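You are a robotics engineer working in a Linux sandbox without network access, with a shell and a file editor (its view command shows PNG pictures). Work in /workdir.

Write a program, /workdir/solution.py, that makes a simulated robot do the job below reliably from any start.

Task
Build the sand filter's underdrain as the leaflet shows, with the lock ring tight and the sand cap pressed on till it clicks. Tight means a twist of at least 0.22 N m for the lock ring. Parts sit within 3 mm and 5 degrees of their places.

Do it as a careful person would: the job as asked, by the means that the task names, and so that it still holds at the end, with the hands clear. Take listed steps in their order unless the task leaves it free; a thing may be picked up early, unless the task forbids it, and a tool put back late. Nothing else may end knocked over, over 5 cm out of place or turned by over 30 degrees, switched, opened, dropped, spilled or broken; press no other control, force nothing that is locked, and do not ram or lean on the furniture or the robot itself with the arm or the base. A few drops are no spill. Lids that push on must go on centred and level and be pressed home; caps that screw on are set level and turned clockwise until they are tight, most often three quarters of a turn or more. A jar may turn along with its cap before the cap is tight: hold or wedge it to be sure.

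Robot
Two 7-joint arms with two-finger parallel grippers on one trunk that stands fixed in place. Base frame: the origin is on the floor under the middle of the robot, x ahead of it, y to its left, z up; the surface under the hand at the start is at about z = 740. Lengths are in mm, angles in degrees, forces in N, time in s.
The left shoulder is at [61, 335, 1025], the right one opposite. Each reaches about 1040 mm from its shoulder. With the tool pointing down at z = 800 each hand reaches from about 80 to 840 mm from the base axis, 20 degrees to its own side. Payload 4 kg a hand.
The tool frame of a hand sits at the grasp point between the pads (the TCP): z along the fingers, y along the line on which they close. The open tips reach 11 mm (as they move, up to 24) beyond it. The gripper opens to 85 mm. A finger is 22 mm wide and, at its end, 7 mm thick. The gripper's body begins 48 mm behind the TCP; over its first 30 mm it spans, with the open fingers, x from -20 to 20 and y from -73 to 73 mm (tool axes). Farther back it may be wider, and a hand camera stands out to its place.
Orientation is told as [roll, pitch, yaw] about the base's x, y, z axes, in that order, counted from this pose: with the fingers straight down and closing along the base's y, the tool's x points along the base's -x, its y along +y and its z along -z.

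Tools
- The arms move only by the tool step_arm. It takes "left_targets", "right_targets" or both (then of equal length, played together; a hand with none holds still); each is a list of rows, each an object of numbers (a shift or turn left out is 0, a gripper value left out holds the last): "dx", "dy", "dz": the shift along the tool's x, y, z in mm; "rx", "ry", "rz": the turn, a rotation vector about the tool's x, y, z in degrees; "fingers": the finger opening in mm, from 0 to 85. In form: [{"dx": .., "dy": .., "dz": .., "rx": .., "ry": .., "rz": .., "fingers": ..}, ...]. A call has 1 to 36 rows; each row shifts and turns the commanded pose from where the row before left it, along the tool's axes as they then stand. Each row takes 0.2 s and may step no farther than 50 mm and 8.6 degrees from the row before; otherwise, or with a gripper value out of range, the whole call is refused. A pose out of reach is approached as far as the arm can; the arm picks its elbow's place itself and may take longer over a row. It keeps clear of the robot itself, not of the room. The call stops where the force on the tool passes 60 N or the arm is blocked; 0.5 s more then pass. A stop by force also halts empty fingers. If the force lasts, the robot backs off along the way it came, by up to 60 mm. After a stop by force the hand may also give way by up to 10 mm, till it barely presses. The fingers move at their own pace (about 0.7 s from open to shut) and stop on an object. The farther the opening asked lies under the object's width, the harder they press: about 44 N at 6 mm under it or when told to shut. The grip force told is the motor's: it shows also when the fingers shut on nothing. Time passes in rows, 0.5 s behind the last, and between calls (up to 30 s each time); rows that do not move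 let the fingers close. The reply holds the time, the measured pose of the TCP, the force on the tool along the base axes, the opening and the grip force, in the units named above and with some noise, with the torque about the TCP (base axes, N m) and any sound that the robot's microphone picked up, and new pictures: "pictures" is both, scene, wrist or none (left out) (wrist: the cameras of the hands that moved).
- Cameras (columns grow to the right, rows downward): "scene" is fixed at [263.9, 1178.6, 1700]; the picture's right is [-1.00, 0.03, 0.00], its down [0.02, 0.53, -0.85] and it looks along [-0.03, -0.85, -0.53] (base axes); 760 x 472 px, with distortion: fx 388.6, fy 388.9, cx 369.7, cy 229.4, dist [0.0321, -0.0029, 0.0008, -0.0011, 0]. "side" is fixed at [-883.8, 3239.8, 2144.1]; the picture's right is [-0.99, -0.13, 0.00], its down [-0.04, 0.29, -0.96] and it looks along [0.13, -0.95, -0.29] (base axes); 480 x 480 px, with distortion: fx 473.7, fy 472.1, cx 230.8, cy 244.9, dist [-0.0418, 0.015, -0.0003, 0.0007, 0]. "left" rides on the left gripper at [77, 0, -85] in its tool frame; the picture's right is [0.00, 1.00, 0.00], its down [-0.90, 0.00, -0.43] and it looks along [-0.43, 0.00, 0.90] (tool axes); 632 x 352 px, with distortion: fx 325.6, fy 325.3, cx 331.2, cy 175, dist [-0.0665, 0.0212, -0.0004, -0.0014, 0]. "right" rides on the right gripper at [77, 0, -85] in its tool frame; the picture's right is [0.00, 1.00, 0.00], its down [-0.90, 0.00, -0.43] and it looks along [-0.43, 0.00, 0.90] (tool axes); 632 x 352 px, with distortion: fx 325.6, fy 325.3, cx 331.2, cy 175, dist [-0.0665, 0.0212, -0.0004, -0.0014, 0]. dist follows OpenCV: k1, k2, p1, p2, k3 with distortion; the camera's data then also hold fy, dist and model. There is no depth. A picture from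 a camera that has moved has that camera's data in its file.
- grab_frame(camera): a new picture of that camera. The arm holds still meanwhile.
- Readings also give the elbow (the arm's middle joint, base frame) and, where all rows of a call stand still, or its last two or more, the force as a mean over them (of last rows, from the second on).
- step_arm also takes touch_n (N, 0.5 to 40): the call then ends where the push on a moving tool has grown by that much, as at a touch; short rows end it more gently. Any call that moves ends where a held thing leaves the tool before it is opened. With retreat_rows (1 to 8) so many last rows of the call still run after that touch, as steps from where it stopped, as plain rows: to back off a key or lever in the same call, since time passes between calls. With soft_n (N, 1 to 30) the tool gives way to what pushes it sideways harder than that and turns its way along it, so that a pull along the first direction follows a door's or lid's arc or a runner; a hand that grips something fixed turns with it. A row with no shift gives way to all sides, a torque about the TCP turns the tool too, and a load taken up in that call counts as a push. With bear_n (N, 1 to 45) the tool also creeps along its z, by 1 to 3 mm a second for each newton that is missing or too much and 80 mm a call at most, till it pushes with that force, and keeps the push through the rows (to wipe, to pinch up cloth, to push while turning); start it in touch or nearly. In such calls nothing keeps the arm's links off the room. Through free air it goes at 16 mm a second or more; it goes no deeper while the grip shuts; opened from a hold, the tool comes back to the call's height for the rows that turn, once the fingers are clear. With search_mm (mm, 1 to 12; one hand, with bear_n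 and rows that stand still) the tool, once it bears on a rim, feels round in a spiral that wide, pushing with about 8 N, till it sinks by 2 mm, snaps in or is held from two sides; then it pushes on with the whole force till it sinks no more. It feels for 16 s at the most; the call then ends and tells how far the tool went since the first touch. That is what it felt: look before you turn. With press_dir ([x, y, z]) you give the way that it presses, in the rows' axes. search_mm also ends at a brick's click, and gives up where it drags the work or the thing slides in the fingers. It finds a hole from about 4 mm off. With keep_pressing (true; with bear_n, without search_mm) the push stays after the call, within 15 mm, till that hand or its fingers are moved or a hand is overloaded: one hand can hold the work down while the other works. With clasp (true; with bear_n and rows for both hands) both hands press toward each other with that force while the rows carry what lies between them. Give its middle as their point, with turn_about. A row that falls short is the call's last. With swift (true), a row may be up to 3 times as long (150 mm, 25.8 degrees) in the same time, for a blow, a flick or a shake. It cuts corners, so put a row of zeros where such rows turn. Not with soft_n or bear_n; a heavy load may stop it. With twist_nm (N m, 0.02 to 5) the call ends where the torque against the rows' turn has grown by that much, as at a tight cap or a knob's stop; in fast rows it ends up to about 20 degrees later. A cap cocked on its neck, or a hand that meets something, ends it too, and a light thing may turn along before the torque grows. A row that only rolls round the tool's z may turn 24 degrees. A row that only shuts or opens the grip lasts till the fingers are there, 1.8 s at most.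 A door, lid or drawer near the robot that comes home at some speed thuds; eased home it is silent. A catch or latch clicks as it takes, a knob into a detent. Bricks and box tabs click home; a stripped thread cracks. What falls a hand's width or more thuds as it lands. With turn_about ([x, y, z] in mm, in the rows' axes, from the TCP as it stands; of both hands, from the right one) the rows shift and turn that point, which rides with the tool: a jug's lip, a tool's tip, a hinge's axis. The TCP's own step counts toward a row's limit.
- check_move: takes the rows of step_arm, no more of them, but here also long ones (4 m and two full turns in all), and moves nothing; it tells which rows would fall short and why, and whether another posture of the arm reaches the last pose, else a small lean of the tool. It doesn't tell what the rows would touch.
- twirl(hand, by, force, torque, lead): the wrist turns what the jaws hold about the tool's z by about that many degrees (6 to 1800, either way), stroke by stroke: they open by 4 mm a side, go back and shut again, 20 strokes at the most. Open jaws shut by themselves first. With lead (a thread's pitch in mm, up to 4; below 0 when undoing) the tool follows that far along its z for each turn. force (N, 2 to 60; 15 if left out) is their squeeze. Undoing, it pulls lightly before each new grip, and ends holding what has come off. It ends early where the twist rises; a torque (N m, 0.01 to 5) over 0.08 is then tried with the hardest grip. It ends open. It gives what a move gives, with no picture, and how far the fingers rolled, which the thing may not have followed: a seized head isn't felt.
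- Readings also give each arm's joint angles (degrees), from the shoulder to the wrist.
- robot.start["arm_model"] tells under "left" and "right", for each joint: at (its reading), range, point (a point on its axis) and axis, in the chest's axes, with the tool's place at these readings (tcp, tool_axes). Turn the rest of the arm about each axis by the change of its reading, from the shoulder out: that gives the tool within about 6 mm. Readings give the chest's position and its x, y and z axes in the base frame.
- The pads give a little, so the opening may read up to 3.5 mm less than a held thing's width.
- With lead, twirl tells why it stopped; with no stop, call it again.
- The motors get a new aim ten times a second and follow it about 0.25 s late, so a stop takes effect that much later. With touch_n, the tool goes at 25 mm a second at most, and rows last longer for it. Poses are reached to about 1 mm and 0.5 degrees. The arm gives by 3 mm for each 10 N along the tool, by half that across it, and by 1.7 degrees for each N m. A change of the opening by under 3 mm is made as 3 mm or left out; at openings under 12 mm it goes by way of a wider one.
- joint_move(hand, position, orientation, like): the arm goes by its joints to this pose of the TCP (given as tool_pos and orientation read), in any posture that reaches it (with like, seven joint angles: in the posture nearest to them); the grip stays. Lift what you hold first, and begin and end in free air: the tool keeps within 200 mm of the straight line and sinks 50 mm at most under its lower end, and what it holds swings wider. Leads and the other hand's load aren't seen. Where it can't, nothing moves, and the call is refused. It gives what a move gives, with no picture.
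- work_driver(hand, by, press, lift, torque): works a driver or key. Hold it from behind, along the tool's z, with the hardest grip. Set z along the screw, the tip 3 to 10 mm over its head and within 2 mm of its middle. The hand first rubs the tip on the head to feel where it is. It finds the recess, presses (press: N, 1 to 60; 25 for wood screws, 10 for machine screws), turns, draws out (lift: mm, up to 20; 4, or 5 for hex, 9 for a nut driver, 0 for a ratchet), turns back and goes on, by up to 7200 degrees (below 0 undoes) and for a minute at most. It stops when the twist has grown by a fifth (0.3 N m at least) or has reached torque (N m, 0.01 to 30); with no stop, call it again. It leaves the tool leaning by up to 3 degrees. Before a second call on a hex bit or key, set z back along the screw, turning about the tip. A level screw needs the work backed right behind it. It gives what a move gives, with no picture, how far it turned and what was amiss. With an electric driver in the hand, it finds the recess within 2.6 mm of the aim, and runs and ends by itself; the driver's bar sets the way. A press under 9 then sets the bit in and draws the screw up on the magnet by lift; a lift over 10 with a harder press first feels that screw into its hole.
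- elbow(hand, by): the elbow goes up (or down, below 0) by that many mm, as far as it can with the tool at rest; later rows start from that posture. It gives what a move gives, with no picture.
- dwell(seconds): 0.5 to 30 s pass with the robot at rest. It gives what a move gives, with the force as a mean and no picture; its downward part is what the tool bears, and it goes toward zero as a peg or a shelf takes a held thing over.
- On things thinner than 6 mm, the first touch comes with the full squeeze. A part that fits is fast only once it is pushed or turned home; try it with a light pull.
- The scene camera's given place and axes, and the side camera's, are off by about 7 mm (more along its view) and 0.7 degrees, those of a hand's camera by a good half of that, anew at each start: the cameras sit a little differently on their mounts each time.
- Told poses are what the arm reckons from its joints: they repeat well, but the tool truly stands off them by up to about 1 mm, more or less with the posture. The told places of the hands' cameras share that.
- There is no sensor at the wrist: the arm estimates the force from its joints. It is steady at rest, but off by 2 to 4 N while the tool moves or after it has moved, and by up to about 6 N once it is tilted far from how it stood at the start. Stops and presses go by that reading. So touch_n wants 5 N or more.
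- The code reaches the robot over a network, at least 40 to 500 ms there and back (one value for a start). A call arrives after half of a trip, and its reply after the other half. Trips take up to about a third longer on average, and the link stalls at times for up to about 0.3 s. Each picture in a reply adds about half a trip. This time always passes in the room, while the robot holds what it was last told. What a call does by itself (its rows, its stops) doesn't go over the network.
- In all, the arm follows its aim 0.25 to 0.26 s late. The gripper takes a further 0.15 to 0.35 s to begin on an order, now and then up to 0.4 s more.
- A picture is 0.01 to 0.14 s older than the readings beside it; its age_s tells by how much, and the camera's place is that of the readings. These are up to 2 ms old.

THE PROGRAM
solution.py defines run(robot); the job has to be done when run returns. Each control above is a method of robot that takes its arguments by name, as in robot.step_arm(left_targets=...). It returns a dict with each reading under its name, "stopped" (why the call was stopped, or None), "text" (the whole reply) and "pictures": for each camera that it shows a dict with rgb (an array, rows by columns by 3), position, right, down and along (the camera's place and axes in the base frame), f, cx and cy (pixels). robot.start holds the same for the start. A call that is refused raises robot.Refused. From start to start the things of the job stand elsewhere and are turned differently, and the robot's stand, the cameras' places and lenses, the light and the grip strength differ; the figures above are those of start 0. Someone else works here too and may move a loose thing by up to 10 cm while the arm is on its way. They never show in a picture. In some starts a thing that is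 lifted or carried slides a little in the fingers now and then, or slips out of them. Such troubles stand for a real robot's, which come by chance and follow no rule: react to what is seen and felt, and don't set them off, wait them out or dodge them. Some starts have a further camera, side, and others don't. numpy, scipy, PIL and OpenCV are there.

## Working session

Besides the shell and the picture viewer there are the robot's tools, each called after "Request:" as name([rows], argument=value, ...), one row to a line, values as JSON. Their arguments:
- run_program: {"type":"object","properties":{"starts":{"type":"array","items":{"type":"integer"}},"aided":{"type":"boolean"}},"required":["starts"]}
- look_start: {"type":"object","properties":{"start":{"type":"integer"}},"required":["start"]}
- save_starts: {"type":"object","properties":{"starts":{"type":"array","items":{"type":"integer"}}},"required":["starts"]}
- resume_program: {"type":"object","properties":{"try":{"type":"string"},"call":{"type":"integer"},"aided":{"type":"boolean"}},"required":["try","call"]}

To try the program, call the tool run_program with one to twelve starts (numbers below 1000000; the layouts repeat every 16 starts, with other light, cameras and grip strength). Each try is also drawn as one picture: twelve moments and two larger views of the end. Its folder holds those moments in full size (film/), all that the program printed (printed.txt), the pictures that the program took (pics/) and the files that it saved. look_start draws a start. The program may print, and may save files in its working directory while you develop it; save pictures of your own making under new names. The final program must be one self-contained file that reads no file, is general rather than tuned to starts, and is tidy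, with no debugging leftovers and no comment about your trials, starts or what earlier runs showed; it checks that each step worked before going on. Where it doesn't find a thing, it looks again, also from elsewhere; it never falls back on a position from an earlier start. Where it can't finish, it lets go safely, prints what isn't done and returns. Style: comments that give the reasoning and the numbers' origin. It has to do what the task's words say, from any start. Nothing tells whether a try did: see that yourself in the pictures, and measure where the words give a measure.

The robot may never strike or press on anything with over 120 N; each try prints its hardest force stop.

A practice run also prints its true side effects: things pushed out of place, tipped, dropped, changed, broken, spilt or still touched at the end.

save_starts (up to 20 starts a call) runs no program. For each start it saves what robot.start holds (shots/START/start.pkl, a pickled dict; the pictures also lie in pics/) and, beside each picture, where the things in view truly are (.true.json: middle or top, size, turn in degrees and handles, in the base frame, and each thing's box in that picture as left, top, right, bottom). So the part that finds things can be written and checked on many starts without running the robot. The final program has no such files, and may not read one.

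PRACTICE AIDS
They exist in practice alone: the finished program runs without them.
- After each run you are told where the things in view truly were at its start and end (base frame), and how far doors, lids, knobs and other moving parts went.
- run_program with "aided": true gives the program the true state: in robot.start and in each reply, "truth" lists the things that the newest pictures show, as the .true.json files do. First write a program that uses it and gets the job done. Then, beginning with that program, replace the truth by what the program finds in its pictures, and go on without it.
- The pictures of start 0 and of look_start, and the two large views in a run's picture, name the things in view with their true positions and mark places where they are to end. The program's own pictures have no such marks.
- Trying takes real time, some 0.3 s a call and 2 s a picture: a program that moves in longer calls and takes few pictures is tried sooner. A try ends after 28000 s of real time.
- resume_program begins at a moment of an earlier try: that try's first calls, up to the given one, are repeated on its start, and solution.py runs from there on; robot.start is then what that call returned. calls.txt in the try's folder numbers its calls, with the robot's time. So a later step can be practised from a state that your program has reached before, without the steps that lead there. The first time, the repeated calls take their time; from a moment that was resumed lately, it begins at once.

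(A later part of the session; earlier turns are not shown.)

```bash
cd /workdir && cat src/10_geometry.py src/20_mesh.py src/30_parts.py
```

```text
from collections import namedtuple

import numpy as np
import cv2
from scipy.optimize import least_squares
from scipy.spatial import ConvexHull


# ---------------------------------------------------------------------------
# Geometry. Lengths are in mm, angles in degrees, poses are 4 x 4 matrices.
# ---------------------------------------------------------------------------

X, Y, Z = np.eye(3)
DOWN = np.diag([-1.0, 1.0, -1.0])       # tool axes at orientation [0, 0, 0]


def norm(v):
    return float(np.linalg.norm(v))


def unit(v):
    return np.asarray(v, float) / max(norm(v), 1e-12)


def wrap(angle, period=360.0):
    return (angle + period / 2) % period - period / 2


def turn(vector):
    """Rotation matrix of a rotation vector."""
    return cv2.Rodrigues(np.radians(np.asarray(vector, float)))[0]


def turn_vector(rotation):
    return np.degrees(cv2.Rodrigues(np.ascontiguousarray(rotation))[0].ravel())


def angle_between(a, b):
    return float(np.degrees(np.arctan2(norm(np.cross(a, b)), np.dot(a, b))))


def swing(a, b):
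    """The shortest rotation that takes direction a to direction b."""
    return turn(unit(np.cross(a, b)) * angle_between(a, b))


def heading(v):
    return float(np.degrees(np.arctan2(v[1], v[0])))


def level(angle):
    """The level unit vector with this heading."""
    return np.array([np.cos(np.radians(angle)), np.sin(np.radians(angle)), 0.0])


def pose(position=(0, 0, 0), rotation=np.eye(3)):
    result = np.eye(4)
    result[:3, :3], result[:3, 3] = rotation, position
    return result


def inverse(p):
    return pose(-p[:3, :3].T @ p[:3, 3], p[:3, :3].T)


def carry(p, points):
    """Points given in the frame p, told in p's parent frame."""
    return np.asarray(points, float) @ p[:3, :3].T + p[:3, 3]


def shifted(p, by):
    return pose(p[:3, 3] + by, p[:3, :3])


def blend(a, b, share):
    """The pose that lies this share of the way from a to b."""
    vector = turn_vector(b[:3, :3] @ a[:3, :3].T)
    return pose(a[:3, 3] + share * (b[:3, 3] - a[:3, 3]), turn(share * vector) @ a[:3, :3])


def from_rpy(roll, pitch, yaw):
    return turn(Z * yaw) @ turn(Y * pitch) @ turn(X * roll) @ DOWN


def to_rpy(rotation):
    m = rotation @ DOWN
    angles = np.arctan2(m[2, 1], m[2, 2]), -np.arcsin(np.clip(m[2, 0], -1, 1)), np.arctan2(m[1, 0], m[0, 0])
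    return [float(a) for a in np.degrees(angles)]


# ---------------------------------------------------------------------------
# Shapes: triangle meshes whose edges can be matched against a picture.
# ---------------------------------------------------------------------------

def lathe(profile, sides=40):
    """A solid turned about z from a closed, counter-clockwise (radius, z) outline."""
    angles = (np.arange(sides) + 0.5) * 2 * np.pi / sides
    points = np.array([[r * np.cos(a), r * np.sin(a), z] for r, z in profile for a in angles])
    faces = []
    for i in range(len(profile)):
        j = (i + 1) % len(profile)
        for k in range(sides):
            m = (k + 1) % sides
            a, b, c, d = i * sides + k, i * sides + m, j * sides + m, j * sides + k
            if profile[i][0] > 0:
                faces.append((a, b, c))
            if profile[j][0] > 0:
                faces.append((a, c, d))
    return points, np.array(faces)


def rod(radius, start, end, sides=24):
    return lathe([(0, start), (radius, start), (radius, end), (0, end)], sides)


def hull(points):
    points = np.array(points, float)
    solid = ConvexHull(points)
    faces = solid.simplices.copy()
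    a, b, c = (points[faces[:, i]] for i in range(3))
    inward = np.sum(np.cross(b - a, c - a) * solid.equations[:, :3], 1) < 0
    faces[inward] = faces[inward, ::-1]
    return points, faces


def box(xs, ys, zs):
    return hull([(x, y, z) for x in xs for y in ys for z in zs])


class Mesh:
    """A union of solids, with the two faces that meet at each edge."""

    def __init__(self, *solids):
        starts = np.cumsum([0] + [len(points) for points, _ in solids])
        self.points = np.vstack([points for points, _ in solids])
        self.faces = np.vstack([faces + start for (_, faces), start in zip(solids, starts)])
        a, b, c = (self.points[self.faces[:, i]] for i in range(3))
        self.normals = np.cross(b - a, c - a)
        self.normals /= np.linalg.norm(self.normals, axis=1, keepdims=True)
        owner = {(f[i], f[(i + 1) % 3]): n for n, f in enumerate(self.faces.tolist()) for i in range(3)}
        pairs = np.array([(i, j, n, owner[j, i]) for (i, j), n in owner.items() if i < j and (j, i) in owner])
        bend = np.sum(self.normals[pairs[:, 2]] * self.normals[pairs[:, 3]], 1)
        real = bend < 0.9999
        self.edges, self.sides = pairs[real, :2], pairs[real, 2:]
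        self.sharp = bend[real] < 0.5          # a bend over 60 degrees shows in the shading

    def cloud(self, spacing):
        """Points about spacing apart all over the surface."""
        points = []
        for a, b, c in self.points[self.faces]:
            n = int(max(norm(b - a), norm(c - a), norm(c - b)) / spacing) + 1
            u, v = np.triu_indices(n + 1)
            points.append(a + np.outer(u / n, b - a) + np.outer(1 - v / n, c - a))
        points = np.vstack(points)
        # Of the points in each cell the outermost is kept, so that the cloud is no smaller than the thing.
        points = points[np.argsort(-np.linalg.norm(points - points.mean(0), axis=1))]
        return points[np.unique(np.round(points / spacing), axis=0, return_index=True)[1]]

    def facing(self, eye):
        return np.sum(self.normals * (eye - self.points[self.faces[:, 0]]), 1) > 1e-6

    def outline(self, eye, spacing):
        """Points and directions along the edges that may show from eye, and which of them are contours."""
        front = self.facing(eye)[self.sides]
        contour = front[:, 0] != front[:, 1]
        use = contour | (self.sharp & front[:, 0])
        a, b = self.points[self.edges[use, 0]], self.points[self.edges[use, 1]]
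        length = np.linalg.norm(b - a, axis=1)
        counts = np.maximum(1, np.round(length / spacing)).astype(int)
        edge = np.repeat(np.arange(len(a)), counts)
        along = (np.arange(len(edge)) - (np.cumsum(counts) - counts)[edge] + 0.5) / counts[edge]
        return a[edge] + along[:, None] * (b - a)[edge], ((b - a) / length[:, None])[edge], contour[use][edge]

    def hides(self, eye, points, slack=1.0):
        """Which points lie more than slack behind this mesh, seen from eye."""
        corners = self.points[self.faces[self.facing(eye)]] - eye
        corners = corners[np.abs(np.linalg.det(corners)) > 1e-3]
        rays = points - eye
        if not len(corners) or not len(rays):
            return np.zeros(len(rays), bool)
        # A ray passes through a triangle if it is a positive mix of its corners,
        # and ends behind it if the mix adds up to more than 1.
        solve = np.linalg.inv(corners.transpose(0, 2, 1)).astype(np.float32)
        mix = (solve.reshape(-1, 3) @ rays.T.astype(np.float32)).reshape(len(corners), 3, -1)
        behind = mix.sum(1) > 1 + slack / np.linalg.norm(rays, axis=1)
        return ((mix.min(1) >= 0) & behind).any(0)


# ---------------------------------------------------------------------------
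# The parts. Sizes were measured in close pictures. Each has its axis along z;
# z = 0 is the face that goes on first, for a lateral its middle (knob at -50).
# ---------------------------------------------------------------------------

def hub_mesh():
    """A dish with eight notches, 15 wide and chamfered, round a threaded spigot."""
    solids = [lathe([(0, 0), (45, 0), (45, 7), (40, 7), (40, 4), (0, 4)], 48),
              lathe([(0, 4), (16.2, 4), (16.5, 40), (16.5, 61), (16, 64), (14.05, 64), (0, 5)], 32)]
    for notch in range(0, 360, 45):
        corners = []
        for z, half_gap in ((5, 7.5), (21.4, 7.5), (24.3, 9.2)):
            for radius, steps in ((44.9, 4), (40, 2)):
                gap = np.degrees(np.arcsin(half_gap / radius))
                corners += [radius * level(notch + a) + z * Z for a in np.linspace(gap, 45 - gap, steps)]
        solids.append(hull(corners))
    return Mesh(*solids)


def lateral_mesh():
    """Knob, neck, slotted tube and two octagons, 28 across their flats."""
    corner = 14 / np.cos(np.pi / 8)
    return Mesh(rod(9.25, -50, -46), rod(7, -46.5, -38), rod(corner, -38.3, -32, 8),
                rod(12.3, -32.5, 43), rod(corner, 42.5, 50, 8))


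def leaflet_mesh():
    """An A3 board leaning back on a stand; the origin is the middle of its lower edge."""
    board = [(x + back, y, z) for x, z in ((0, 1), (139, 263)) for y in (-210, 210) for back in (0, 3)]
    stand = [(x, y, z) for x, z in ((6, 0), (193, 0), (193, 4), (125, 225)) for y in (-205, 205)]
    return Mesh(hull(board), hull(stand))


class Kind:
    """A sort of thing.

    tilts: the angles of its axis from upright at which it can rest, the usual one first.
    width, tips: its width between the pads, and how far down it the finger tips go.
    seat: its height over the table when it is built in."""

    def __init__(self, name, colour, mesh, tilts, period=0, width=0.0, tips=0.0, seat=0.0, aside=0.0):
        self.name, self.colour, self.mesh, self.tilts = name, colour, mesh, tilts
        self.width, self.tips, self.seat, self.aside = width, tips, seat, aside
        self.period = period                    # degrees after which it looks the same; 0 if round
        low, high = mesh.points.min(0), mesh.points.max(0)
        self.middle = (low + high) / 2
        self.length = high[2] - low[2]
        self.radius = float(np.hypot(mesh.points[:, 0], mesh.points[:, 1]).max())
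        self.size = float(np.linalg.norm(mesh.points - self.middle, axis=1).max())
        self.cloud = mesh.cloud(12 if self.size > 100 else 5)

    def resting(self, place, tilt, yaw):
        """Its pose with its middle over place, resting at place's height."""
        rotation = turn(Z * yaw) @ turn(Y * tilt)
        position = place - rotation @ self.middle
        position[2] = place[2] - (self.mesh.points @ rotation[2]).min()
        return pose(position, rotation)


def ring(*profile, sides=40):
    return Mesh(lathe(profile, sides))


WHITE, GREY, BLACK, RED, ORANGE, YELLOW, GREEN, BLUE, TEAL, HIDDEN = range(10)
HUB = Kind("filter hub", BLACK, hub_mesh(), (0, 180, 119), 45, width=32.5, tips=36)
LATERAL = Kind("slotted lateral", WHITE, lateral_mesh(), (90, 180), 45, width=24.6)
COVER = Kind("hub cover", GREY, ring(
    (17.5, 0), (44.3, 0), (44.3, 3.2), (25.8, 5.5), (25.8, 13.5), (17.5, 13.5)),
    (0, 180), width=51.6, tips=6.3, seat=24.3)
SEAL = Kind("sealing ring", RED, ring((17.5, 0), (25, 0), (25, 7.5), (17.5, 7.5)),
            (0, 90), width=11, tips=1.5, seat=37.8, aside=19.5)
LOCK = Kind("lock ring", BLUE, ring((17.4, 0), (27.8, 0), (27.8, 16), (17.4, 16)),
            (0, 90), width=55.6, tips=3, seat=45.3)
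PIPE = Kind("standpipe", WHITE, ring(
    (10, 0), (12.5, 0), (12.5, 113), (16.3, 113), (16.3, 116), (12.5, 116), (12.5, 175), (10, 175), sides=32),
    (0, 88, 180), width=25, tips=143, seat=4)
BASKET = Kind("diffuser basket", BLACK, ring(
    (13.3, 0), (19, 0), (19, 3), (27.5, 22), (28.6, 22), (28.6, 32), (25.2, 32), (25.2, 22), (16.5, 3), (13.3, 3)),
    (0, 180, 66, 90), width=57.2, tips=16, seat=120)
SHIELD = Kind("diffuser shield", GREEN, ring((13.2, 0), (29, 0), (29, 2), (17.7, 4), (17.7, 12), (13.2, 12)),
              (0, 180), width=35.4, tips=4.8, seat=152)
CAP = Kind("sand cap", ORANGE, ring(
    (13, 0), (16.5, 0), (16.5, 16), (6.4, 22.8), (0, 22.8), (0, 14), (13, 14), sides=32),
    (0, 90, 146, 180), width=33, tips=3, seat=165)
HOLDER = Kind("pipe holder", YELLOW, ring((0, 0), (36, 0), (36, 5), (20, 5), (20, 26), (14, 26), (14, 5), (0, 5)), (0,))
LEAFLET = Kind("leaflet", WHITE, leaflet_mesh(), (0,), 360)
MOUTH = Kind("spigot's mouth", BLACK, Mesh(rod(14.05, 63.9, 64, 64)), (0,))
PARTS = (HUB, LATERAL, COVER, SEAL, LOCK, PIPE, BASKET, SHIELD, CAP)      # in the leaflet's order


class Thing:
    """A thing on the table, as last seen."""

    def __init__(self, kind, at):
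        self.kind, self.pose = kind, at
        self.built_in = False
        self.doubt = 0.0                        # how far it may lie from its pose

    @property
    def middle(self):
        return carry(self.pose, self.kind.middle)

    @property
    def axis(self):
        return self.pose[:3, 2]

    @property
    def cloud(self):
        return carry(self.pose, self.kind.cloud)

    @property
    def tilt(self):
        return angle_between(self.axis, Z)
```

```bash
cd /workdir && cat src/40_vision.py
```

```text
# ---------------------------------------------------------------------------
# Seeing. Only the hand cameras are used: the fixed ones may stand metres away.
# ---------------------------------------------------------------------------

# The hand camera's given place and axes (right, down, along) in the tool frame.
GIVEN_MOUNT = pose((77, 0, -85), turn(Y * -25.5) @ turn(Z * 90))


def tip_reach(opening):
    """How far the finger tips stand beyond the TCP: they swing on links 57 long (11 open, 24 shut)."""
    return np.sqrt(57.1 ** 2 - (opening / 2 - 4.9) ** 2) - 32.5


def finger_blocks(opening):
    """Corners of the convex blocks of both fingers that show in the hand's picture."""
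    tip, y = tip_reach(opening), opening / 2
    blocks = [[(11, y, tip), (11, y + 7, tip), (11, y, tip - 38), (11, y + 7, tip - 38)],
              [(8, y + 7, tip - 6), (8, y + 13, tip - 6), (8, y + 7, tip - 38), (8, y + 15, tip - 38)],
              [(17, y + 1, tip - 37), (17, y + 14, tip - 37), (12, y + 34, tip - 45), (12, y + 45, -55), (20, y / 2, -55)]]
    return [np.array([(front * x, side * y, z) for x, y, z in block for front in (-1, 1)])
            for block in blocks for side in (-1, 1)]


def colour_classes(rgb):
    """Each pixel's colour class, and the table's brightness.

    Light and colour cast differ, so colours are taken as log ratios to the teal table's.
    Each limit lies about midway between the two classes that it parts."""
    log = np.log(cv2.GaussianBlur(rgb, (0, 0), 0.9) + 6)
    red, blue, bright = log[..., 0] - log[..., 1], log[..., 2] - log[..., 1], log[..., 1]
    table = (red < -0.17) & (red > -0.55) & (np.abs(blue) < 0.14) & (bright > 4.1)
    base = (-0.36, -0.02, 4.75)
    if table.sum() > 3000:
        base = np.median(red[table]), np.median(blue[table]), np.percentile(bright[table], 60)
    red, blue, bright = red - base[0], blue - base[1], bright - base[2]
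    classes = np.select(
        [(red < -0.3) & (bright > 0.15), blue > 0.25, (blue < -0.13) & (red < 0.03), (blue < -0.35) & (blue < -1.15 * red),
         (red > 0.55) & (blue < -0.4 * red), red > 0.6, (bright < -0.62) & (red > 0.12), bright < -1.05,
         (red > 0.18) & (blue > 0.022), red > 0.18],
        [HIDDEN, BLUE, GREEN, YELLOW, ORANGE, RED, BLACK, BLACK, GREY, WHITE], TEAL)      # the first is pool water
    return classes.astype(np.uint8), float(np.exp(base[2]))


class Picture:
    """A hand camera's picture with the pose of the tool that carried it."""

    def __init__(self, data, tool, opening, mount):
        self.data, self.tool = data, tool
        self.lens = np.array([[data["f"], 0, data["cx"]], [0, data.get("fy", data["f"]), data["cy"]], [0, 0, 1]])
        self.dist = np.array(data.get("dist", np.zeros(5)), float)
        rgb = np.asarray(data["rgb"], np.float32)
        self.classes, brightness = colour_classes(rgb)
        self.rgb = cv2.GaussianBlur(rgb, (0, 0), 0.6) * (120 / brightness)
        self.height, self.width = self.classes.shape
        self.mount_at(mount)
        fingers = np.zeros_like(self.classes)
        for block in finger_blocks(opening):
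            cv2.fillConvexPoly(fingers, cv2.convexHull(self.project(carry(tool, block)).astype(np.int32)), 1)
        # 4 mm of mounting error shifts the fingers by 11 px until the mount has been measured.
        margin = 27 if mount is GIVEN_MOUNT else 7
        self.classes[cv2.dilate(fingers, np.ones((margin, margin))) > 0] = HIDDEN

    def mount_at(self, mount):
        self.camera = self.tool @ mount
        self.eye = self.camera[:3, 3]

    def project(self, points):
        local = (points - self.eye) @ self.camera[:3, :3]
        # The lens formula holds inside the picture only, so what lies far outside is pinned there.
        x, y = np.clip(local[..., :2] / np.maximum(local[..., 2:], 1.0), -2, 2).T
        k1, k2, p1, p2, k3 = self.dist
        rr = x * x + y * y
        gain = 1 + rr * (k1 + rr * (k2 + rr * k3))
        bent = np.array([x * gain + 2 * p1 * x * y + p2 * (rr + 2 * x * x),
                         y * gain + p1 * (rr + 2 * y * y) + 2 * p2 * x * y]).T
        return bent * np.diag(self.lens)[:2] + self.lens[:2, 2]

    def on_plane(self, pixels, point, normal=Z):
        """Where the rays through these pixels meet a plane."""
        flat = cv2.undistortPoints(np.array(pixels, float).reshape(-1, 1, 2), self.lens, self.dist)[:, 0]
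        rays = np.column_stack([flat, np.ones(len(flat))]) @ self.camera[:3, :3].T
        return self.eye + rays * (np.dot(point - self.eye, normal) / (rays @ normal))[:, None]

    def class_at(self, pixels):
        u, v = np.round(pixels).astype(int).T
        inside = (u >= 2) & (v >= 2) & (u < self.width - 2) & (v < self.height - 2)
        return np.where(inside, self.classes[v * inside, u * inside], HIDDEN)

    def scale(self, point):
        """Pixels per mm at this point."""
        return self.lens[0, 0] / max(np.dot(point - self.eye, self.camera[:3, 2]), 30.0)

    def stencil(self, kind, at):
        """The thing's silhouette as a small mask, and that mask's upper left corner."""
        pixels = self.project(carry(at, kind.mesh.points))
        corner = np.floor(pixels.min(0)).astype(int)
        mask = np.zeros((np.ceil(pixels.max(0)).astype(int) - corner + 1)[::-1], np.uint8)
        faces = kind.mesh.faces[kind.mesh.facing(carry(inverse(at), self.eye))]
        for face in ((pixels - corner) * 16).astype(np.int32)[faces]:
            cv2.fillConvexPoly(mask, face, 1, shift=4)
        return mask, corner

    def silhouette(self, kind, at):
        mask, corner = self.stencil(kind, at)
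        return cut(mask, -corner, (self.height, self.width)) > 0

    def may_show(self, thing):
        return bool((self.class_at(self.project(thing.cloud[::5])) != HIDDEN).any())

    def edges(self, kind, at, reach, others=()):
        """Look for the thing's edges within reach pixels of where the pose puts them.

        For each edge point in view: the point, the pixels that it crosses its edge by per mm of
        shift, how far off the picture's edge lies, that edge's weight, and whether it is a contour."""
        eye = carry(inverse(at), self.eye)
        spacing = max(1.5, 3 / self.scale(carry(at, kind.middle)))
        points, along, contour = kind.mesh.outline(eye, spacing)
        use = ~kind.mesh.hides(eye, points)
        total = max(np.sum(contour & use), 1)
        points, along = carry(at, points), along @ at[:3, :3].T
        pixels = self.project(points)
        across = (self.project(points + 0.05 * along) - pixels) @ [[0, 1], [-1, 0]]
        across /= np.maximum(np.linalg.norm(across, axis=1, keepdims=True), 1e-9)
        use &= self.class_at(pixels) != HIDDEN
        for other in others:
            near = use & (distance_to_line(other.middle, self.eye, points) < other.kind.size)
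            if near.any():
                back = inverse(other.pose)
                use[near] = ~other.kind.mesh.hides(carry(back, self.eye), carry(back, points[near]), 1.5)
        points, pixels, across, contour = points[use], pixels[use], across[use], contour[use]
        if not use.any():
            return Edges(points, points, *np.zeros((2, 0)), contour, 0.0)
        steps = np.arange(-reach - 1, reach + 1.1, 0.5)
        colours = 0
        for aside in (-1, 0, 1):                # three lines side by side, against the grain
            line = (pixels + aside * across @ [[0, 1], [-1, 0]])[:, None] + steps[:, None] * across[:, None]
            colours += cv2.remap(self.rgb, line.astype(np.float32), None, cv2.INTER_LINEAR,
                                 borderMode=cv2.BORDER_REPLICATE) / 3
        slope = np.linalg.norm(colours[:, 2:] - colours[:, :-2], axis=2)
        before, here, after, steps = slope[:, :-2], slope[:, 1:-1], slope[:, 2:], steps[2:-2]
        merit = np.minimum(here, 18) * np.exp(-(steps / reach) ** 2) * ((here > before) & (here >= after))
        best = np.arange(len(merit)), merit.argmax(1)
        bend = np.minimum(before[best] - 2 * here[best] + after[best], -1e-6)
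        offset = steps[best[1]] + np.clip(0.25 * (before[best] - after[best]) / bend, -0.25, 0.25)
        # Grain alone makes slopes of up to 3 grey levels a pixel; a clear edge makes 10 or more.
        weight = np.clip((here[best] - 3) / 7, 0, 1) * (merit[best] > 0)
        gain = np.column_stack([np.sum((self.project(points + 0.05 * e) - pixels) * across, 1) / 0.05 for e in (X, Y, Z)])
        return Edges(points, gain, offset, weight, contour, contour.sum() / total)


Edges = namedtuple("Edges", "points gain offset weight contour share")
# support: the part of the contour in view that lies on an edge; share: the part that is in view.
Fit = namedtuple("Fit", "pose support share")


def cut(image, corner, shape, fill=0):
    """A window of an image that may reach over its border."""
    shift = np.array([[1, 0, -corner[0]], [0, 1, -corner[1]]], float)
    return cv2.warpAffine(image, shift, (int(shape[1]), int(shape[0])), flags=cv2.INTER_NEAREST, borderValue=fill)


def distance_to_line(point, start, ends):
    rays = ends - start
    along = np.clip(rays @ (point - start) / np.sum(rays * rays, 1), 0, 1)
    return np.linalg.norm(start + along[:, None] * rays - point, axis=1)


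def motion_gain(edges, frame):
    """Pixels of edge shift for each mm along and each degree about the axes of a frame."""
    gain, arm = edges.gain @ frame[:3, :3], carry(inverse(frame), edges.points)
    return np.hstack([gain, np.radians(np.cross(arm, gain))])


def moved(p, frame, motion):
    return frame @ pose(motion[:3], turn(motion[3:])) @ inverse(frame) @ p


def robust(edges, reach):
    """Weights that let stray edges count little."""
    return edges.weight * np.where(edges.contour, 1.0, 0.5) / (1 + (edges.offset / (0.3 * reach)) ** 2)


# How far a fit may move a thing, as shifts and turns; 0 holds it.
ON_TABLE = (20, 20, 0, 0, 0, 20)
FREE = (10, 10, 10, 10, 10, 10)


def refine(pictures, kind, at, freedom=ON_TABLE, axes=np.eye(3), others=(), reaches=(4, 3, 2, 1.5, 1.5)):
    """Move a thing until its edges lie on the pictures' edges."""
    freedom, total = np.array(freedom, float), np.zeros(6)
    if not kind.period:                         # a round thing's turn about its axis doesn't show
        freedom[3:] *= np.abs(at[:3, 2] @ axes) < 0.97
    for reach in reaches:
        frame = pose(carry(at, kind.middle), axes)
        found = [picture.edges(kind, at, reach, others) for picture in pictures]
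        gain = np.vstack([motion_gain(e, frame) for e in found]) * freedom
        offset = np.concatenate([e.offset for e in found])
        # Neighbouring edge points err together, so each counts as a fifth of a measurement.
        weight = np.concatenate([robust(e, reach) for e in found]) * 0.2
        step = np.linalg.solve(gain.T @ (gain * weight[:, None]) + np.eye(6), gain.T @ (weight * offset) - total)
        total += step
        at = moved(at, frame, step * freedom)
    return judge(pictures, kind, at, others)


def judge(pictures, kind, at, others=()):
    """How well the pictures bear out this pose. An edge counts within 1 px or 0.5 mm."""
    hits, count, share = 0.0, 0, 0.0
    for picture in pictures:
        slack = max(1.0, 0.5 * picture.scale(carry(at, kind.middle)))
        e = picture.edges(kind, at, slack + 1, others)
        hits += np.sum(np.minimum(2 * e.weight, 1) * e.contour * (np.abs(e.offset) < slack))
        count += e.contour.sum()
        share = max(share, e.share)
    return Fit(at, hits / max(count, 1), share)


def evidence(picture, kind, taken=None):
    """What each pixel says for a thing covering it: its colour is for it, bare table against it."""
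    votes = np.full(10, -0.3, np.float32)
    votes[TEAL], votes[HIDDEN] = -1, 0
    if kind.colour in (WHITE, GREY):
        votes[[WHITE, GREY, BLACK]] = 0.3, 0.3, 0       # these two hues lie close, and slots look black
    votes[kind.colour] = 1
    votes = votes[picture.classes]
    if kind is BASKET:                                  # the table shows between its slats
        votes = cv2.morphologyEx(votes, cv2.MORPH_CLOSE, np.ones((11, 11)))
    if taken is not None:
        votes[taken] = np.minimum(votes[taken], -0.1).clip(-0.3)
    return votes


def slide(picture, kind, at, votes, window, normal=Z):
    """Shift a pose by up to window mm, square to normal, to where its silhouette gets the most votes."""
    middle = carry(at, kind.middle)
    mask, corner = picture.stencil(kind, at)
    pad = int(min(window * picture.scale(middle), 150)) + 1
    sums = cv2.matchTemplate(cut(votes, corner - pad, np.add(mask.shape, 2 * pad)), mask.astype(np.float32), cv2.TM_CCORR)
    v, u = np.indices(sums.shape) - pad
    best = np.argmax(sums - 0.02 * np.hypot(u, v))      # ties go to the smaller shift
    pixel = picture.project(middle[None]) + [u.flat[best], v.flat[best]]
    return sums.flat[best], shifted(at, picture.on_plane(pixel, middle, normal)[0] - middle)


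def coverage(picture, kind, at, votes):
    """The votes under a silhouette: their sum, and their mean over what is in view."""
    under = picture.silhouette(kind, at) & (picture.classes != HIDDEN)
    total = float(votes[under].sum())
    return total, total / max(under.sum(), 1)


def explain(picture, kinds, blob, taken, table, others=()):
    """The kind and resting pose that best account for a patch of colour: (merit, kind, fit) or None."""
    v, u = np.nonzero(blob)
    inner = np.argmin((u - u.mean()) ** 2 + (v - v.mean()) ** 2)
    pixel = (u.mean(), v.mean()) if len(kinds) == 1 else (u[inner], v[inner])
    trials = []
    for kind in kinds:
        votes = evidence(picture, kind, taken)
        for tilt in kind.tilts:
            lift = carry(kind.resting(np.zeros(3), tilt, 0), kind.middle)[2]
            place = picture.on_plane(pixel, Z * (table + lift))[0] - Z * lift
            if np.dot(place - picture.eye, picture.camera[:3, 2]) < 60 + lift:
                continue
            if tilt % 180:
                yaws = range(0, 360, 12 if kind.size > 45 else 30)
            else:
                yaws = range(0, max(kind.period, 1), 9)
            tried = [slide(picture, kind, kind.resting(place, tilt, yaw), votes, kind.size) for yaw in yaws]
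            tried.sort(key=lambda t: -t[0])
            # The silhouette's shape changes with its place, so the best ones are slid once more.
            trials += [(*slide(picture, kind, at, votes, 8), kind, tilt, votes) for _, at in tried[:3]]
    trials.sort(key=lambda t: -t[0])
    best = None
    for total, at, kind, tilt, votes in trials[:7]:
        if total < max(0.6 * trials[0][0], 30):
            break
        fit = refine([picture], kind, at, others=others)
        total, mean = coverage(picture, kind, fit.pose, votes)
        merit = total * fit.support * (1.0 if tilt == kind.tilts[0] else 0.85)
        if mean > 0.35 and fit.support > 0.55 and fit.share > 0.3 and (best is None or merit > best[0]):
            best = merit, kind, fit
    return best


def blobs(picture, colours, taken, table):
    """Unexplained patches of these colours, largest first. Plank joints and fringes are too thin to count."""
    mask = (np.isin(picture.classes, colours) & ~taken).astype(np.uint8)
    count, labels, stats, centres = cv2.connectedComponentsWithStats(cv2.morphologyEx(mask, cv2.MORPH_OPEN, np.ones((3, 3))))
    for i in np.argsort(-stats[1:, cv2.CC_STAT_AREA]) + 1:
        place = picture.on_plane(centres[i], Z * table)[0]
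        if stats[i, cv2.CC_STAT_AREA] > max(40, 150 * picture.scale(place) ** 2):      # 150 mm2: a quarter of the cap
            yield labels == i


def grow(mask, pixels):
    return cv2.dilate(mask.astype(np.uint8), np.ones((2 * pixels + 1, 2 * pixels + 1))) > 0


def detect(picture, kinds, taken, table, others=()):
    """Things of these kinds that rest on the table outside the taken pixels: a list of (kind, fit)."""
    found, taken, others = [], taken.copy(), list(others)
    for colours in ((RED,), (ORANGE,), (YELLOW,), (GREEN,), (BLUE,), (BLACK,), (WHITE, GREY)):
        matching = [kind for kind in kinds if kind.colour in colours]
        failed = np.zeros_like(taken)
        for _ in range(14 if matching else 0):
            blob = next(blobs(picture, colours, taken | failed, table), None)
            if blob is None:
                break
            best = explain(picture, matching, blob, taken, table, others)
            outline = None if best is None else grow(picture.silhouette(best[1], best[2].pose), 2)
            if best is None or not (outline & blob).any():
                failed |= blob
            if best is not None:
                found.append(best[1:])
                others.append(Thing(best[1], best[2].pose))
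                taken |= outline
    return found


def off_table(picture):
    """Pixels beyond the table top, which is convex: floor and pool are no parts."""
    teal = cv2.morphologyEx((picture.classes == TEAL).astype(np.uint8), cv2.MORPH_OPEN, np.ones((7, 7)))
    top = np.zeros_like(teal)
    if teal.any():
        cv2.fillConvexPoly(top, cv2.convexHull(cv2.findNonZero(teal)), 1)
    return top == 0
```

```bash
cd /workdir && cat src/50_arm.py src/60_world.py src/65_grasps.py
```

```text
# ---------------------------------------------------------------------------
# The arms.
# ---------------------------------------------------------------------------

# From the arm model: upper arm 421 and forearm 314 long, the wrist 310 behind the TCP.
UPPER_ARM, FOREARM, HAND = 421.0, 314.0, 310.0
# Shoulder-to-wrist distances that keep the elbow about 5 degrees off its stop and 25 off straight.
NEAREST, FARTHEST = 262.0, 718.0


class Setback(Exception):
    """A step didn't work; it may work when tried again."""


def hand_boxes(opening):
    """Boxes (low and high corner, tool frame) round pads, links, body, wrist, camera, plug and wrist housing."""
    tip, y = tip_reach(opening), opening / 2
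    links = min(y + 40, 74)
    return np.array([
        [(-11, y, tip - 38), (11, y + 13, tip)], [(-11, -y - 13, tip - 38), (11, -y, tip)],
        [(-20, -links, -95), (20, links, tip - 38)], [(-40, -40, -150), (40, 40, -80)],
        [(-48, -48, -HAND - 50), (48, 48, -150)], [(35, -17, -115), (97, 17, -78)],
        [(-60, -22, -120), (-35, 22, -80)], [(35, -48, -172), (84, 48, -128)]], float)


def box_corners(boxes):
    return np.array([(b[i, 0], b[j, 1], b[k, 2]) for b in boxes for i in (0, 1) for j in (0, 1) for k in (0, 1)])


def gap_to_boxes(boxes, points):
    if not len(points):
        return np.inf
    outside = np.maximum(np.maximum(boxes[:, None, 0] - points, points - boxes[:, None, 1]), 0)
    return float(np.sqrt(np.min(np.sum(outside * outside, 2))))


def tool_axes(yaw, pitch=0.0, roll=0.0):
    """Tool pointing down, then leaning about its x (roll) and about its closing line (pitch)."""
    return turn(Z * yaw) @ turn(X * roll) @ turn(Y * pitch) @ DOWN


def lean_and_yaw(rotation):
    """An orientation as a yaw and the turn vector that then leans the tool from straight down."""
    lean = swing(-Z, rotation[:, 2])
    return turn_vector(lean), heading(-(lean.T @ rotation)[:, 0])


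def backed(p, distance):
    return shifted(p, -distance * p[:3, 2])


def straight(start, end, step=45.0):
    """Poses along a straight line, within a row's limits."""
    change = inverse(start) @ end
    n = int(max(norm(change[:3, 3]) / step, norm(turn_vector(change[:3, :3])) / 8.4)) + 1
    return [blend(start, end, (i + 1) / n) for i in range(n)]


class Arm:
    """One arm with its gripper and camera."""

    def __init__(self, robot, side):
        self.robot, self.side = robot, side
        self.sign = 1 if side == "left" else -1
        self.shoulder = np.add(robot.start["chest position"], robot.start["arm_model"][side]["point"][1])
        self.mount = GIVEN_MOUNT
        self.held, self.grip = None, None       # the thing in the fingers, and its pose in the tool frame
        self.bias = np.eye(4)                   # how far off that thing's pose a fit from so near lands
        self.read(robot.start)
        self.aim = self.tool                    # rows count from the commanded pose, not the measured one

    def read(self, reply):
        self.reply = reply
        self.tool = pose(reply[self.side + "_tool_pos"], from_rpy(*reply[self.side + "_orientation"]))
        self.opening = reply[self.side + "_opening"]
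        self.force = np.array(reply[self.side + "_force"])
        self.joints = reply[self.side + "_joint angles"]
        self.elbow = np.array(reply[self.side + "_elbow"])
        if self.held is not None:
            self.held.pose = self.tool @ self.grip

    def call(self, control, **arguments):
        """A control that moves this arm in its own way."""
        self.read(getattr(self.robot, control)(hand=self.side, **arguments))
        self.aim = self.tool
        return self.reply

    def follow(self, poses, fingers=None, **options):
        """Move through the poses, one a row. Returns why the arm stopped early, or None."""
        for first in range(0, len(poses), 36):
            chunk, rows = [self.aim] + poses[first:first + 36], []
            for before, after in zip(chunk, chunk[1:]):
                step = inverse(before) @ after
                rows.append(dict(zip(("dx", "dy", "dz", "rx", "ry", "rz"),
                                     map(float, (*step[:3, 3], *turn_vector(step[:3, :3]))))))
                if fingers is not None:
                    rows[-1]["fingers"] = float(np.clip(fingers, 0, 85))
            self.read(self.robot.step_arm(**{self.side + "_targets": rows}, **options))
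            # The tool rests within about 0.5 mm of the commanded pose, so each reading corrects the reckoning.
            self.aim = blend(chunk[-1], self.tool, 0.6)
            if self.reply["stopped"] or "bear_n" in options or not self.is_at(chunk[-1], 3, 2):
                self.aim = self.tool
            if self.reply["stopped"]:
                return self.reply["stopped"]
        return None

    def is_at(self, p, distance, angle):
        off = inverse(p) @ self.tool
        return norm(off[:3, 3]) < distance and norm(turn_vector(off[:3, :3])) < angle

    def go(self, target, step=45.0, **options):
        return self.follow(straight(self.aim, target, step), **options)

    def nudge(self, shift, **options):
        """Shift the commanded pose, so that a correction made before is kept."""
        return self.go(shifted(self.aim, shift), **options)

    def settle(self, target, tolerance=0.4):
        """The joints stick by about 0.5 mm but read finely, so what is left over is moved again."""
        for _ in range(4):
            stop = self.go(target)
            error = target[:3, 3] - self.tool[:3, 3]
            log('     settle', error) #D
            if stop or norm(error * (1, 1, 0.5)) < tolerance:
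                return stop
        return None

    def set_fingers(self, opening):
        """A row that only works the grip lasts till the fingers are there."""
        return self.follow([self.aim], fingers=opening)

    def hold(self, thing, at):
        """Note that a thing is held at about this pose. The pads keep its axis square to their closing line."""
        grip = inverse(self.tool) @ at
        frame = pose(carry(grip, thing.kind.middle))
        grip = frame @ pose(rotation=swing(grip[:3, 2], grip[:3, 2] * (1, 0, 1))) @ inverse(frame) @ grip
        self.held, self.grip = thing, shifted(grip, Y * (thing.kind.aside - frame[1, 3]))
        thing.pose = self.tool @ self.grip

    def look(self):
        data = self.robot.grab_frame(camera=self.side)["pictures"][self.side]
        return Picture(data, self.tool, self.opening, self.mount)

    def rest(self):
        """One still row, so that the arm has settled for a picture."""
        self.follow([self.aim])

    def wrist(self, p):
        return p[:3, 3] - HAND * p[:3, 2] - self.shoulder

    def forearm(self, p):
        """The forearm's direction at this pose, with the elbow up."""
        wrist = self.wrist(p)
        span, ahead = np.clip(norm(wrist), 120, UPPER_ARM + FOREARM - 1), unit(wrist)
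        along = (UPPER_ARM ** 2 - FOREARM ** 2 + span ** 2) / (2 * span)
        elbow = along * ahead + np.sqrt(UPPER_ARM ** 2 - along ** 2) * unit(Z - ahead * ahead[2])
        return unit(wrist - elbow)

    def reaches(self, p, spare=0.0):
        """Within reach, with the wrist bent neither to its stop (117 degrees) nor straight."""
        return (NEAREST + spare <= norm(self.wrist(p)) <= FARTHEST - spare
                and 14 < angle_between(self.forearm(p), p[:3, 2]) < 108)

    def twist(self, p):
        """The last joint's angle at this pose, counted about the tool's z. It ends at 175 either way."""
        bend_axis = np.cross(self.forearm(p), p[:3, 2])
        return heading(-(bend_axis @ p[:3, :3])[[1, 0]])

    def within_reach(self, p):
        """The pose, shifted level toward or away from the shoulder as far as reach demands."""
        wrist = self.wrist(p)
        out = norm(wrist[:2])
        low, high = (np.sqrt(max(limit ** 2 - wrist[2] ** 2, 0)) for limit in (NEAREST + 5, FARTHEST - 5))
        return shifted(p, (np.clip(out, low, high) - out) * level(heading(wrist)))

    def sweep(self, start, end, other_way=False):
        """Poses from start (where the arm is now) to end, turning the way that the last joint has room for."""
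        (lean_a, yaw_a), (lean_b, yaw_b) = lean_and_yaw(start[:3, :3]), lean_and_yaw(end[:3, :3])
        now, then = self.sign * self.joints[6], self.twist(end)
        if abs(then) > 168 and now * then < 0:          # the elbow can lend the last few degrees
            then -= 360 * np.sign(then)
        unwind = now - then + wrap(heading(self.wrist(end)) - heading(self.wrist(start)))
        spin = unwind + wrap(yaw_b - yaw_a - unwind)
        if other_way:
            spin -= 360 * np.sign(spin)
        shift = end[:3, 3] - start[:3, 3]
        n = int(max(norm(shift) / 40, (abs(spin) + norm(lean_b - lean_a)) / 8.2)) + 1
        poses = [pose(start[:3, 3] + t * shift, turn(lean_a + t * (lean_b - lean_a)) @ tool_axes(yaw_a + t * spin))
                 for t in np.arange(1, n + 1) / n]
        between = [start] + [self.within_reach(p) for p in poses[:-1]] + [end]
        return [q for a, b in zip(between, between[1:]) for q in straight(a, b, 49)]

    def route(self, target, height, other_way=False):
        """Up to a height, across, and down to the target."""
        above = [self.within_reach(shifted(p, Z * (height - p[2, 3]))) if p[2, 3] < height - 1 else p
                 for p in (self.aim, target)]
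        up = straight(self.aim, above[0]) if above[0] is not self.aim else []
        down = straight(above[1], target) if above[1] is not target else []
        return up + self.sweep(*above, other_way) + down

    def raise_elbow(self):
        """The arm keeps whatever posture it drifts into, so the elbow is put back up now and then."""
        best = (self.wrist(self.tool) - FOREARM * self.forearm(self.tool) + self.shoulder)[2]
        if self.elbow[2] < best - 45:
            self.call("elbow", by=float(best - self.elbow[2]))


# ---------------------------------------------------------------------------
# What lies where.
# ---------------------------------------------------------------------------

class World:
    """The table and the things on it, kept up to date from every picture."""

    def __init__(self):
        self.table = 740.0                      # as the task gives it; measured with the cameras' mounts
        self.border = None                      # outline of the table top, as far as seen
        self.things = []

    def all(self, kind):
        return [t for t in self.things if t.kind is kind]

    def one(self, kind):
        return next(iter(self.all(kind)), None)

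    def missing(self):
        return [kind for kind in PARTS + (HOLDER,)
                if sum(not t.doubt for t in self.all(kind)) < (8 if kind is LATERAL else 1)]

    def room_on_table(self, point):
        return cv2.pointPolygonTest(self.border, (float(point[0]), float(point[1])), True)

    def map_table(self, pictures):
        """The table top is the convex hull of all that shows its colour."""
        points = [] if self.border is None else [self.border]
        for picture in pictures:
            teal = cv2.morphologyEx((picture.classes == TEAL).astype(np.uint8), cv2.MORPH_OPEN, np.ones((15, 15)))
            if teal.any():
                corners = cv2.convexHull(cv2.findNonZero(teal))[:, 0]
                points.append(picture.on_plane(corners, Z * self.table)[:, :2].astype(np.float32))
        if not points:
            raise Setback("the table isn't in view")
        self.border = cv2.convexHull(np.vstack(points))[:, 0]

    def map_leaflet(self, pictures):
        """Search for the board as a white area with bare table before it and to both its sides."""
        best, spans = np.array([800.0, 0.0, 0.0]), ((280, 20), (360, 30), (30, 5))
        for margin in (24, 6):
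            ups, sides = np.array([0.1, 0.2, 0.3, 0.45])[:, None] * (139, 0, 263), np.linspace(-185, 185, 12)[:, None] * Y
            inside = np.vstack([sides + margin * unit((139, 0, 263)), ups + Y * (210 - margin), ups - Y * (210 - margin)])
            outside = np.vstack([sides - X * margin, ups + Y * (210 + margin), ups - Y * (210 + margin)])
            grid = np.stack(np.meshgrid(*[np.arange(-s, s + 0.1, d) for s, d in spans]), -1).reshape(-1, 3) + best
            score = np.zeros(len(grid))
            for yaw in np.unique(grid[:, 2]):
                rows = grid[:, 2] == yaw
                origins = np.column_stack([grid[rows, :2], np.full(rows.sum(), self.table)])[:, None]
                for picture in pictures:
                    a, b = (picture.class_at(picture.project((origins + points @ turn(Z * yaw).T).reshape(-1, 3)))
                            .reshape(rows.sum(), -1) for points in (inside, outside))
                    score[rows] += np.sum(((a == WHITE) & (b == TEAL)) - 1.0 * (a == TEAL), 1)
            best, spans = grid[score.argmax()], ((32, 4), (40, 5), (6, 1))
        self.things = [t for t in self.things if t.kind is not LEAFLET]
        if score.max() > 12:
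            self.things.append(Thing(LEAFLET, pose((*best[:2], self.table), turn(Z * best[2]))))

    def others(self, thing):
        return [t for t in self.things if t is not thing and not t.doubt]

    def track(self, picture, thing, window=6.0, taken=None):
        """Refit a resting thing near its last pose. Returns the fit and the mean vote under it."""
        votes, others = evidence(picture, thing.kind, taken), self.others(thing)
        fit = refine([picture], thing.kind, thing.pose, others=others, reaches=(3, 2, 1.5, 1.5))
        if fit.support < 0.85:
            start = slide(picture, thing.kind, thing.pose, votes, window)[1]
            fit = max(fit, refine([picture], thing.kind, start, others=others), key=lambda f: f.support)
        return fit, coverage(picture, thing.kind, fit.pose, votes)[1]

    def observe(self, picture, skip=()):
        """Bring the map in line with a picture. Returns the things that it bears out."""
        taken, confirmed = off_table(picture), []
        for thing in self.things:
            if thing.doubt or not picture.may_show(thing):
                continue
            if thing.kind is not LEAFLET and not thing.built_in and thing not in skip:
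                fit, vote = self.track(picture, thing)
                if fit.support > 0.65 and fit.share > 0.3 and vote > 0.2:
                    confirmed.append(thing)
                    if fit.share > 0.55:
                        thing.pose = fit.pose
                elif fit.share > 0.3 and (vote < -0.2 or fit.share > 0.7 and fit.support < 0.55):
                    thing.doubt = 100.0         # it is gone from there, by 10 cm at most if someone moved it
                    continue
            taken |= grow(picture.silhouette(thing.kind, thing.pose), 8 if thing.kind is LEAFLET else 3)
        unsure = [t for t in self.things if t not in confirmed and not t.built_in and t not in skip]
        kinds = [kind for kind in PARTS + (HOLDER,) if kind in self.missing() or any(t.kind is kind for t in unsure)]
        for kind, fit in detect(picture, kinds, taken, self.table, self.others(None)):
            found = Thing(kind, fit.pose)
            if fit.support < 0.7 or fit.share < 0.55 or self.room_on_table(found.middle) < 0:
                continue
            # It is a thing that was missed at its place, else a new one, else one that has moved unseen.
            same = sorted((t for t in unsure if t.kind is kind), key=lambda t: (not t.doubt, norm(t.middle - found.middle)))
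            near = [t for t in same if norm(t.middle - found.middle) < (25 if not t.doubt else 130)]
            if not near and len(self.all(kind)) < (8 if kind is LATERAL else 1):
                self.things.append(found)
                confirmed.append(found)
            elif same:
                thing = (near + same)[0]
                thing.pose, thing.doubt = fit.pose, 0.0
                unsure.remove(thing)
                confirmed.append(thing)
        return confirmed

    def calibrate(self, arm, pictures):
        """Find the mount, and the table's height, at which the things keep their places in all these pictures."""
        things = [t for t in self.others(None) if t.kind in PARTS and t.kind is not PIPE]
        motion, errors = np.zeros(6), [np.inf]
        for window in (14, 4):
            sightings = []
            for picture in pictures:
                for i, thing in enumerate(things):
                    if picture.may_show(thing):
                        fit, vote = self.track(picture, thing, window)
                        if fit.support > 0.7 and fit.share > 0.7 and vote > 0.3:
                            sightings.append((picture, i, picture.project(carry(fit.pose, [thing.kind.middle]))[0]))
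            if len(sightings) < 12:
                return False
            middles = np.array([t.middle for t in things])

            def misfit(x):
                mount = moved(GIVEN_MOUNT, GIVEN_MOUNT, x[:6])
                places = middles + np.column_stack([x[7:].reshape(-1, 2), np.full(len(things), x[6])])
                for picture in pictures:
                    picture.mount_at(mount)
                pixels = np.concatenate([p.project(places[i:i + 1])[0] - pixel for p, i, pixel in sightings])
                # The task gives the mount's error as about 4 mm and 0.4 degrees; a sighting is good to 0.5 px.
                return np.concatenate([pixels / 0.5, x[:3] / 8, x[3:6] / 0.8, x[6:] / 30])

            x = least_squares(misfit, np.concatenate([motion, np.zeros(1 + 2 * len(things))]), loss="soft_l1").x
            errors, motion = np.abs(misfit(x)[:2 * len(sightings)]) * 0.5, x[:6]
            for thing, shift in zip(things, x[7:].reshape(-1, 2)):
                thing.pose = shifted(thing.pose, (*shift, 0))
            self.set_table(self.table + x[6])
        arm.mount, arm.table = moved(GIVEN_MOUNT, GIVEN_MOUNT, motion), self.table
        return np.median(errors) < 0.8

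    def set_table(self, height):
        for thing in self.things:
            thing.pose = shifted(thing.pose, Z * (height - self.table))
        self.table = height

    def obstacles(self, but=()):
        """Points on all things; one that has gone astray blocks the whole patch where it may be."""
        clouds = [np.zeros((0, 3))]
        for thing in self.things:
            if thing not in but:
                clouds.append(thing.cloud)
                if thing.doubt and thing.kind is PIPE:
                    clouds += [thing.cloud[::20] + r * level(a) for r in (50, 100) for a in range(0, 360, 20)]
        return np.vstack(clouds)


def clearance(arm, p, opening, points, limit=40.0):
    """The least distance from the hand at pose p, and from what it holds, to these points."""
    boxes = hand_boxes(opening)
    local = carry(inverse(p), points)
    local = local[(np.abs(local[:, :2]).max(1) < 100 + limit) & (local[:, 2] < boxes[0, 1, 2] + limit)]
    gap = gap_to_boxes(boxes, local)
    if arm.held is not None:
        gap = min(gap, thing_clearance(arm.held.kind, p @ arm.grip, points, limit))
    return min(gap, limit)


def thing_clearance(kind, at, points, limit=40.0):
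    """The least distance from the cylinder round a thing to these points."""
    local = carry(inverse(at), points) - kind.middle
    out = np.maximum(np.hypot(local[:, 0], local[:, 1]) - kind.radius, 0)
    beyond = np.maximum(np.abs(local[:, 2]) - kind.length / 2, 0)
    return float(np.hypot(out, beyond).min(initial=limit))


# ---------------------------------------------------------------------------
# Where the fingers can take a thing.
# ---------------------------------------------------------------------------

Grasp = namedtuple("Grasp", "cost arm tool opening")
LEANS = (0, 8, -8, 16, -16, 24, -24, 32, -32)


def standing_grasps(thing):
    """Tool poses round a thing that stands, each with its lean."""
    kind = thing.kind
    for pitch in LEANS:
        for yaw in range(0, 360, 15):
            axes = tool_axes(yaw, pitch)
            # A leaning pad hangs lowest at one corner, so it meets the thing 5 mm from that corner.
            tip = (-6 * np.sign(round(axes[2, 0], 3)) * (not kind.aside), kind.aside, tip_reach(kind.width - 3))
            point = carry(thing.pose, Z * kind.tips) + Z * (11 - abs(tip[0])) * abs(axes[2, 0])
            yield abs(pitch), pose(point - axes @ tip, axes)


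def lying_grasps(thing, table):
    """Tool poses across a thing that lies. The only one without a lean has the camera over the end at z = 0."""
    width = thing.kind.width
    corners = np.array([(x, side * (w / 2 + 7), tip_reach(w)) for x in (-11, 11) for side in (-1, 1) for w in (width, width + 16)])
    for reverse in (0, 180):
        for pitch in LEANS:
            for roll in (0, 7, -7, 14, -14):
                axes = tool_axes(heading(thing.axis) + reverse, pitch, roll)
                # The tips pass the axis by 11 mm if that keeps them 2 mm over the table, and by 4 at the least.
                tool = pose(thing.middle - axes[:, 2] * (tip_reach(width) - 11), axes)
                short = max(table + 2 - carry(tool, corners)[:, 2].min(), 0) / -axes[2, 2]
                if short < 7:
                    yield np.hypot(pitch, roll) + reverse / 180, backed(tool, short)


def grasps(thing, table):
    return standing_grasps(thing) if thing.tilt < 20 else lying_grasps(thing, table)


def viewpoint(tool):
    """Back from a grasp and to the side, so that the thing shows near the picture's middle."""
    return tool @ pose((-20, 0, -70))
```

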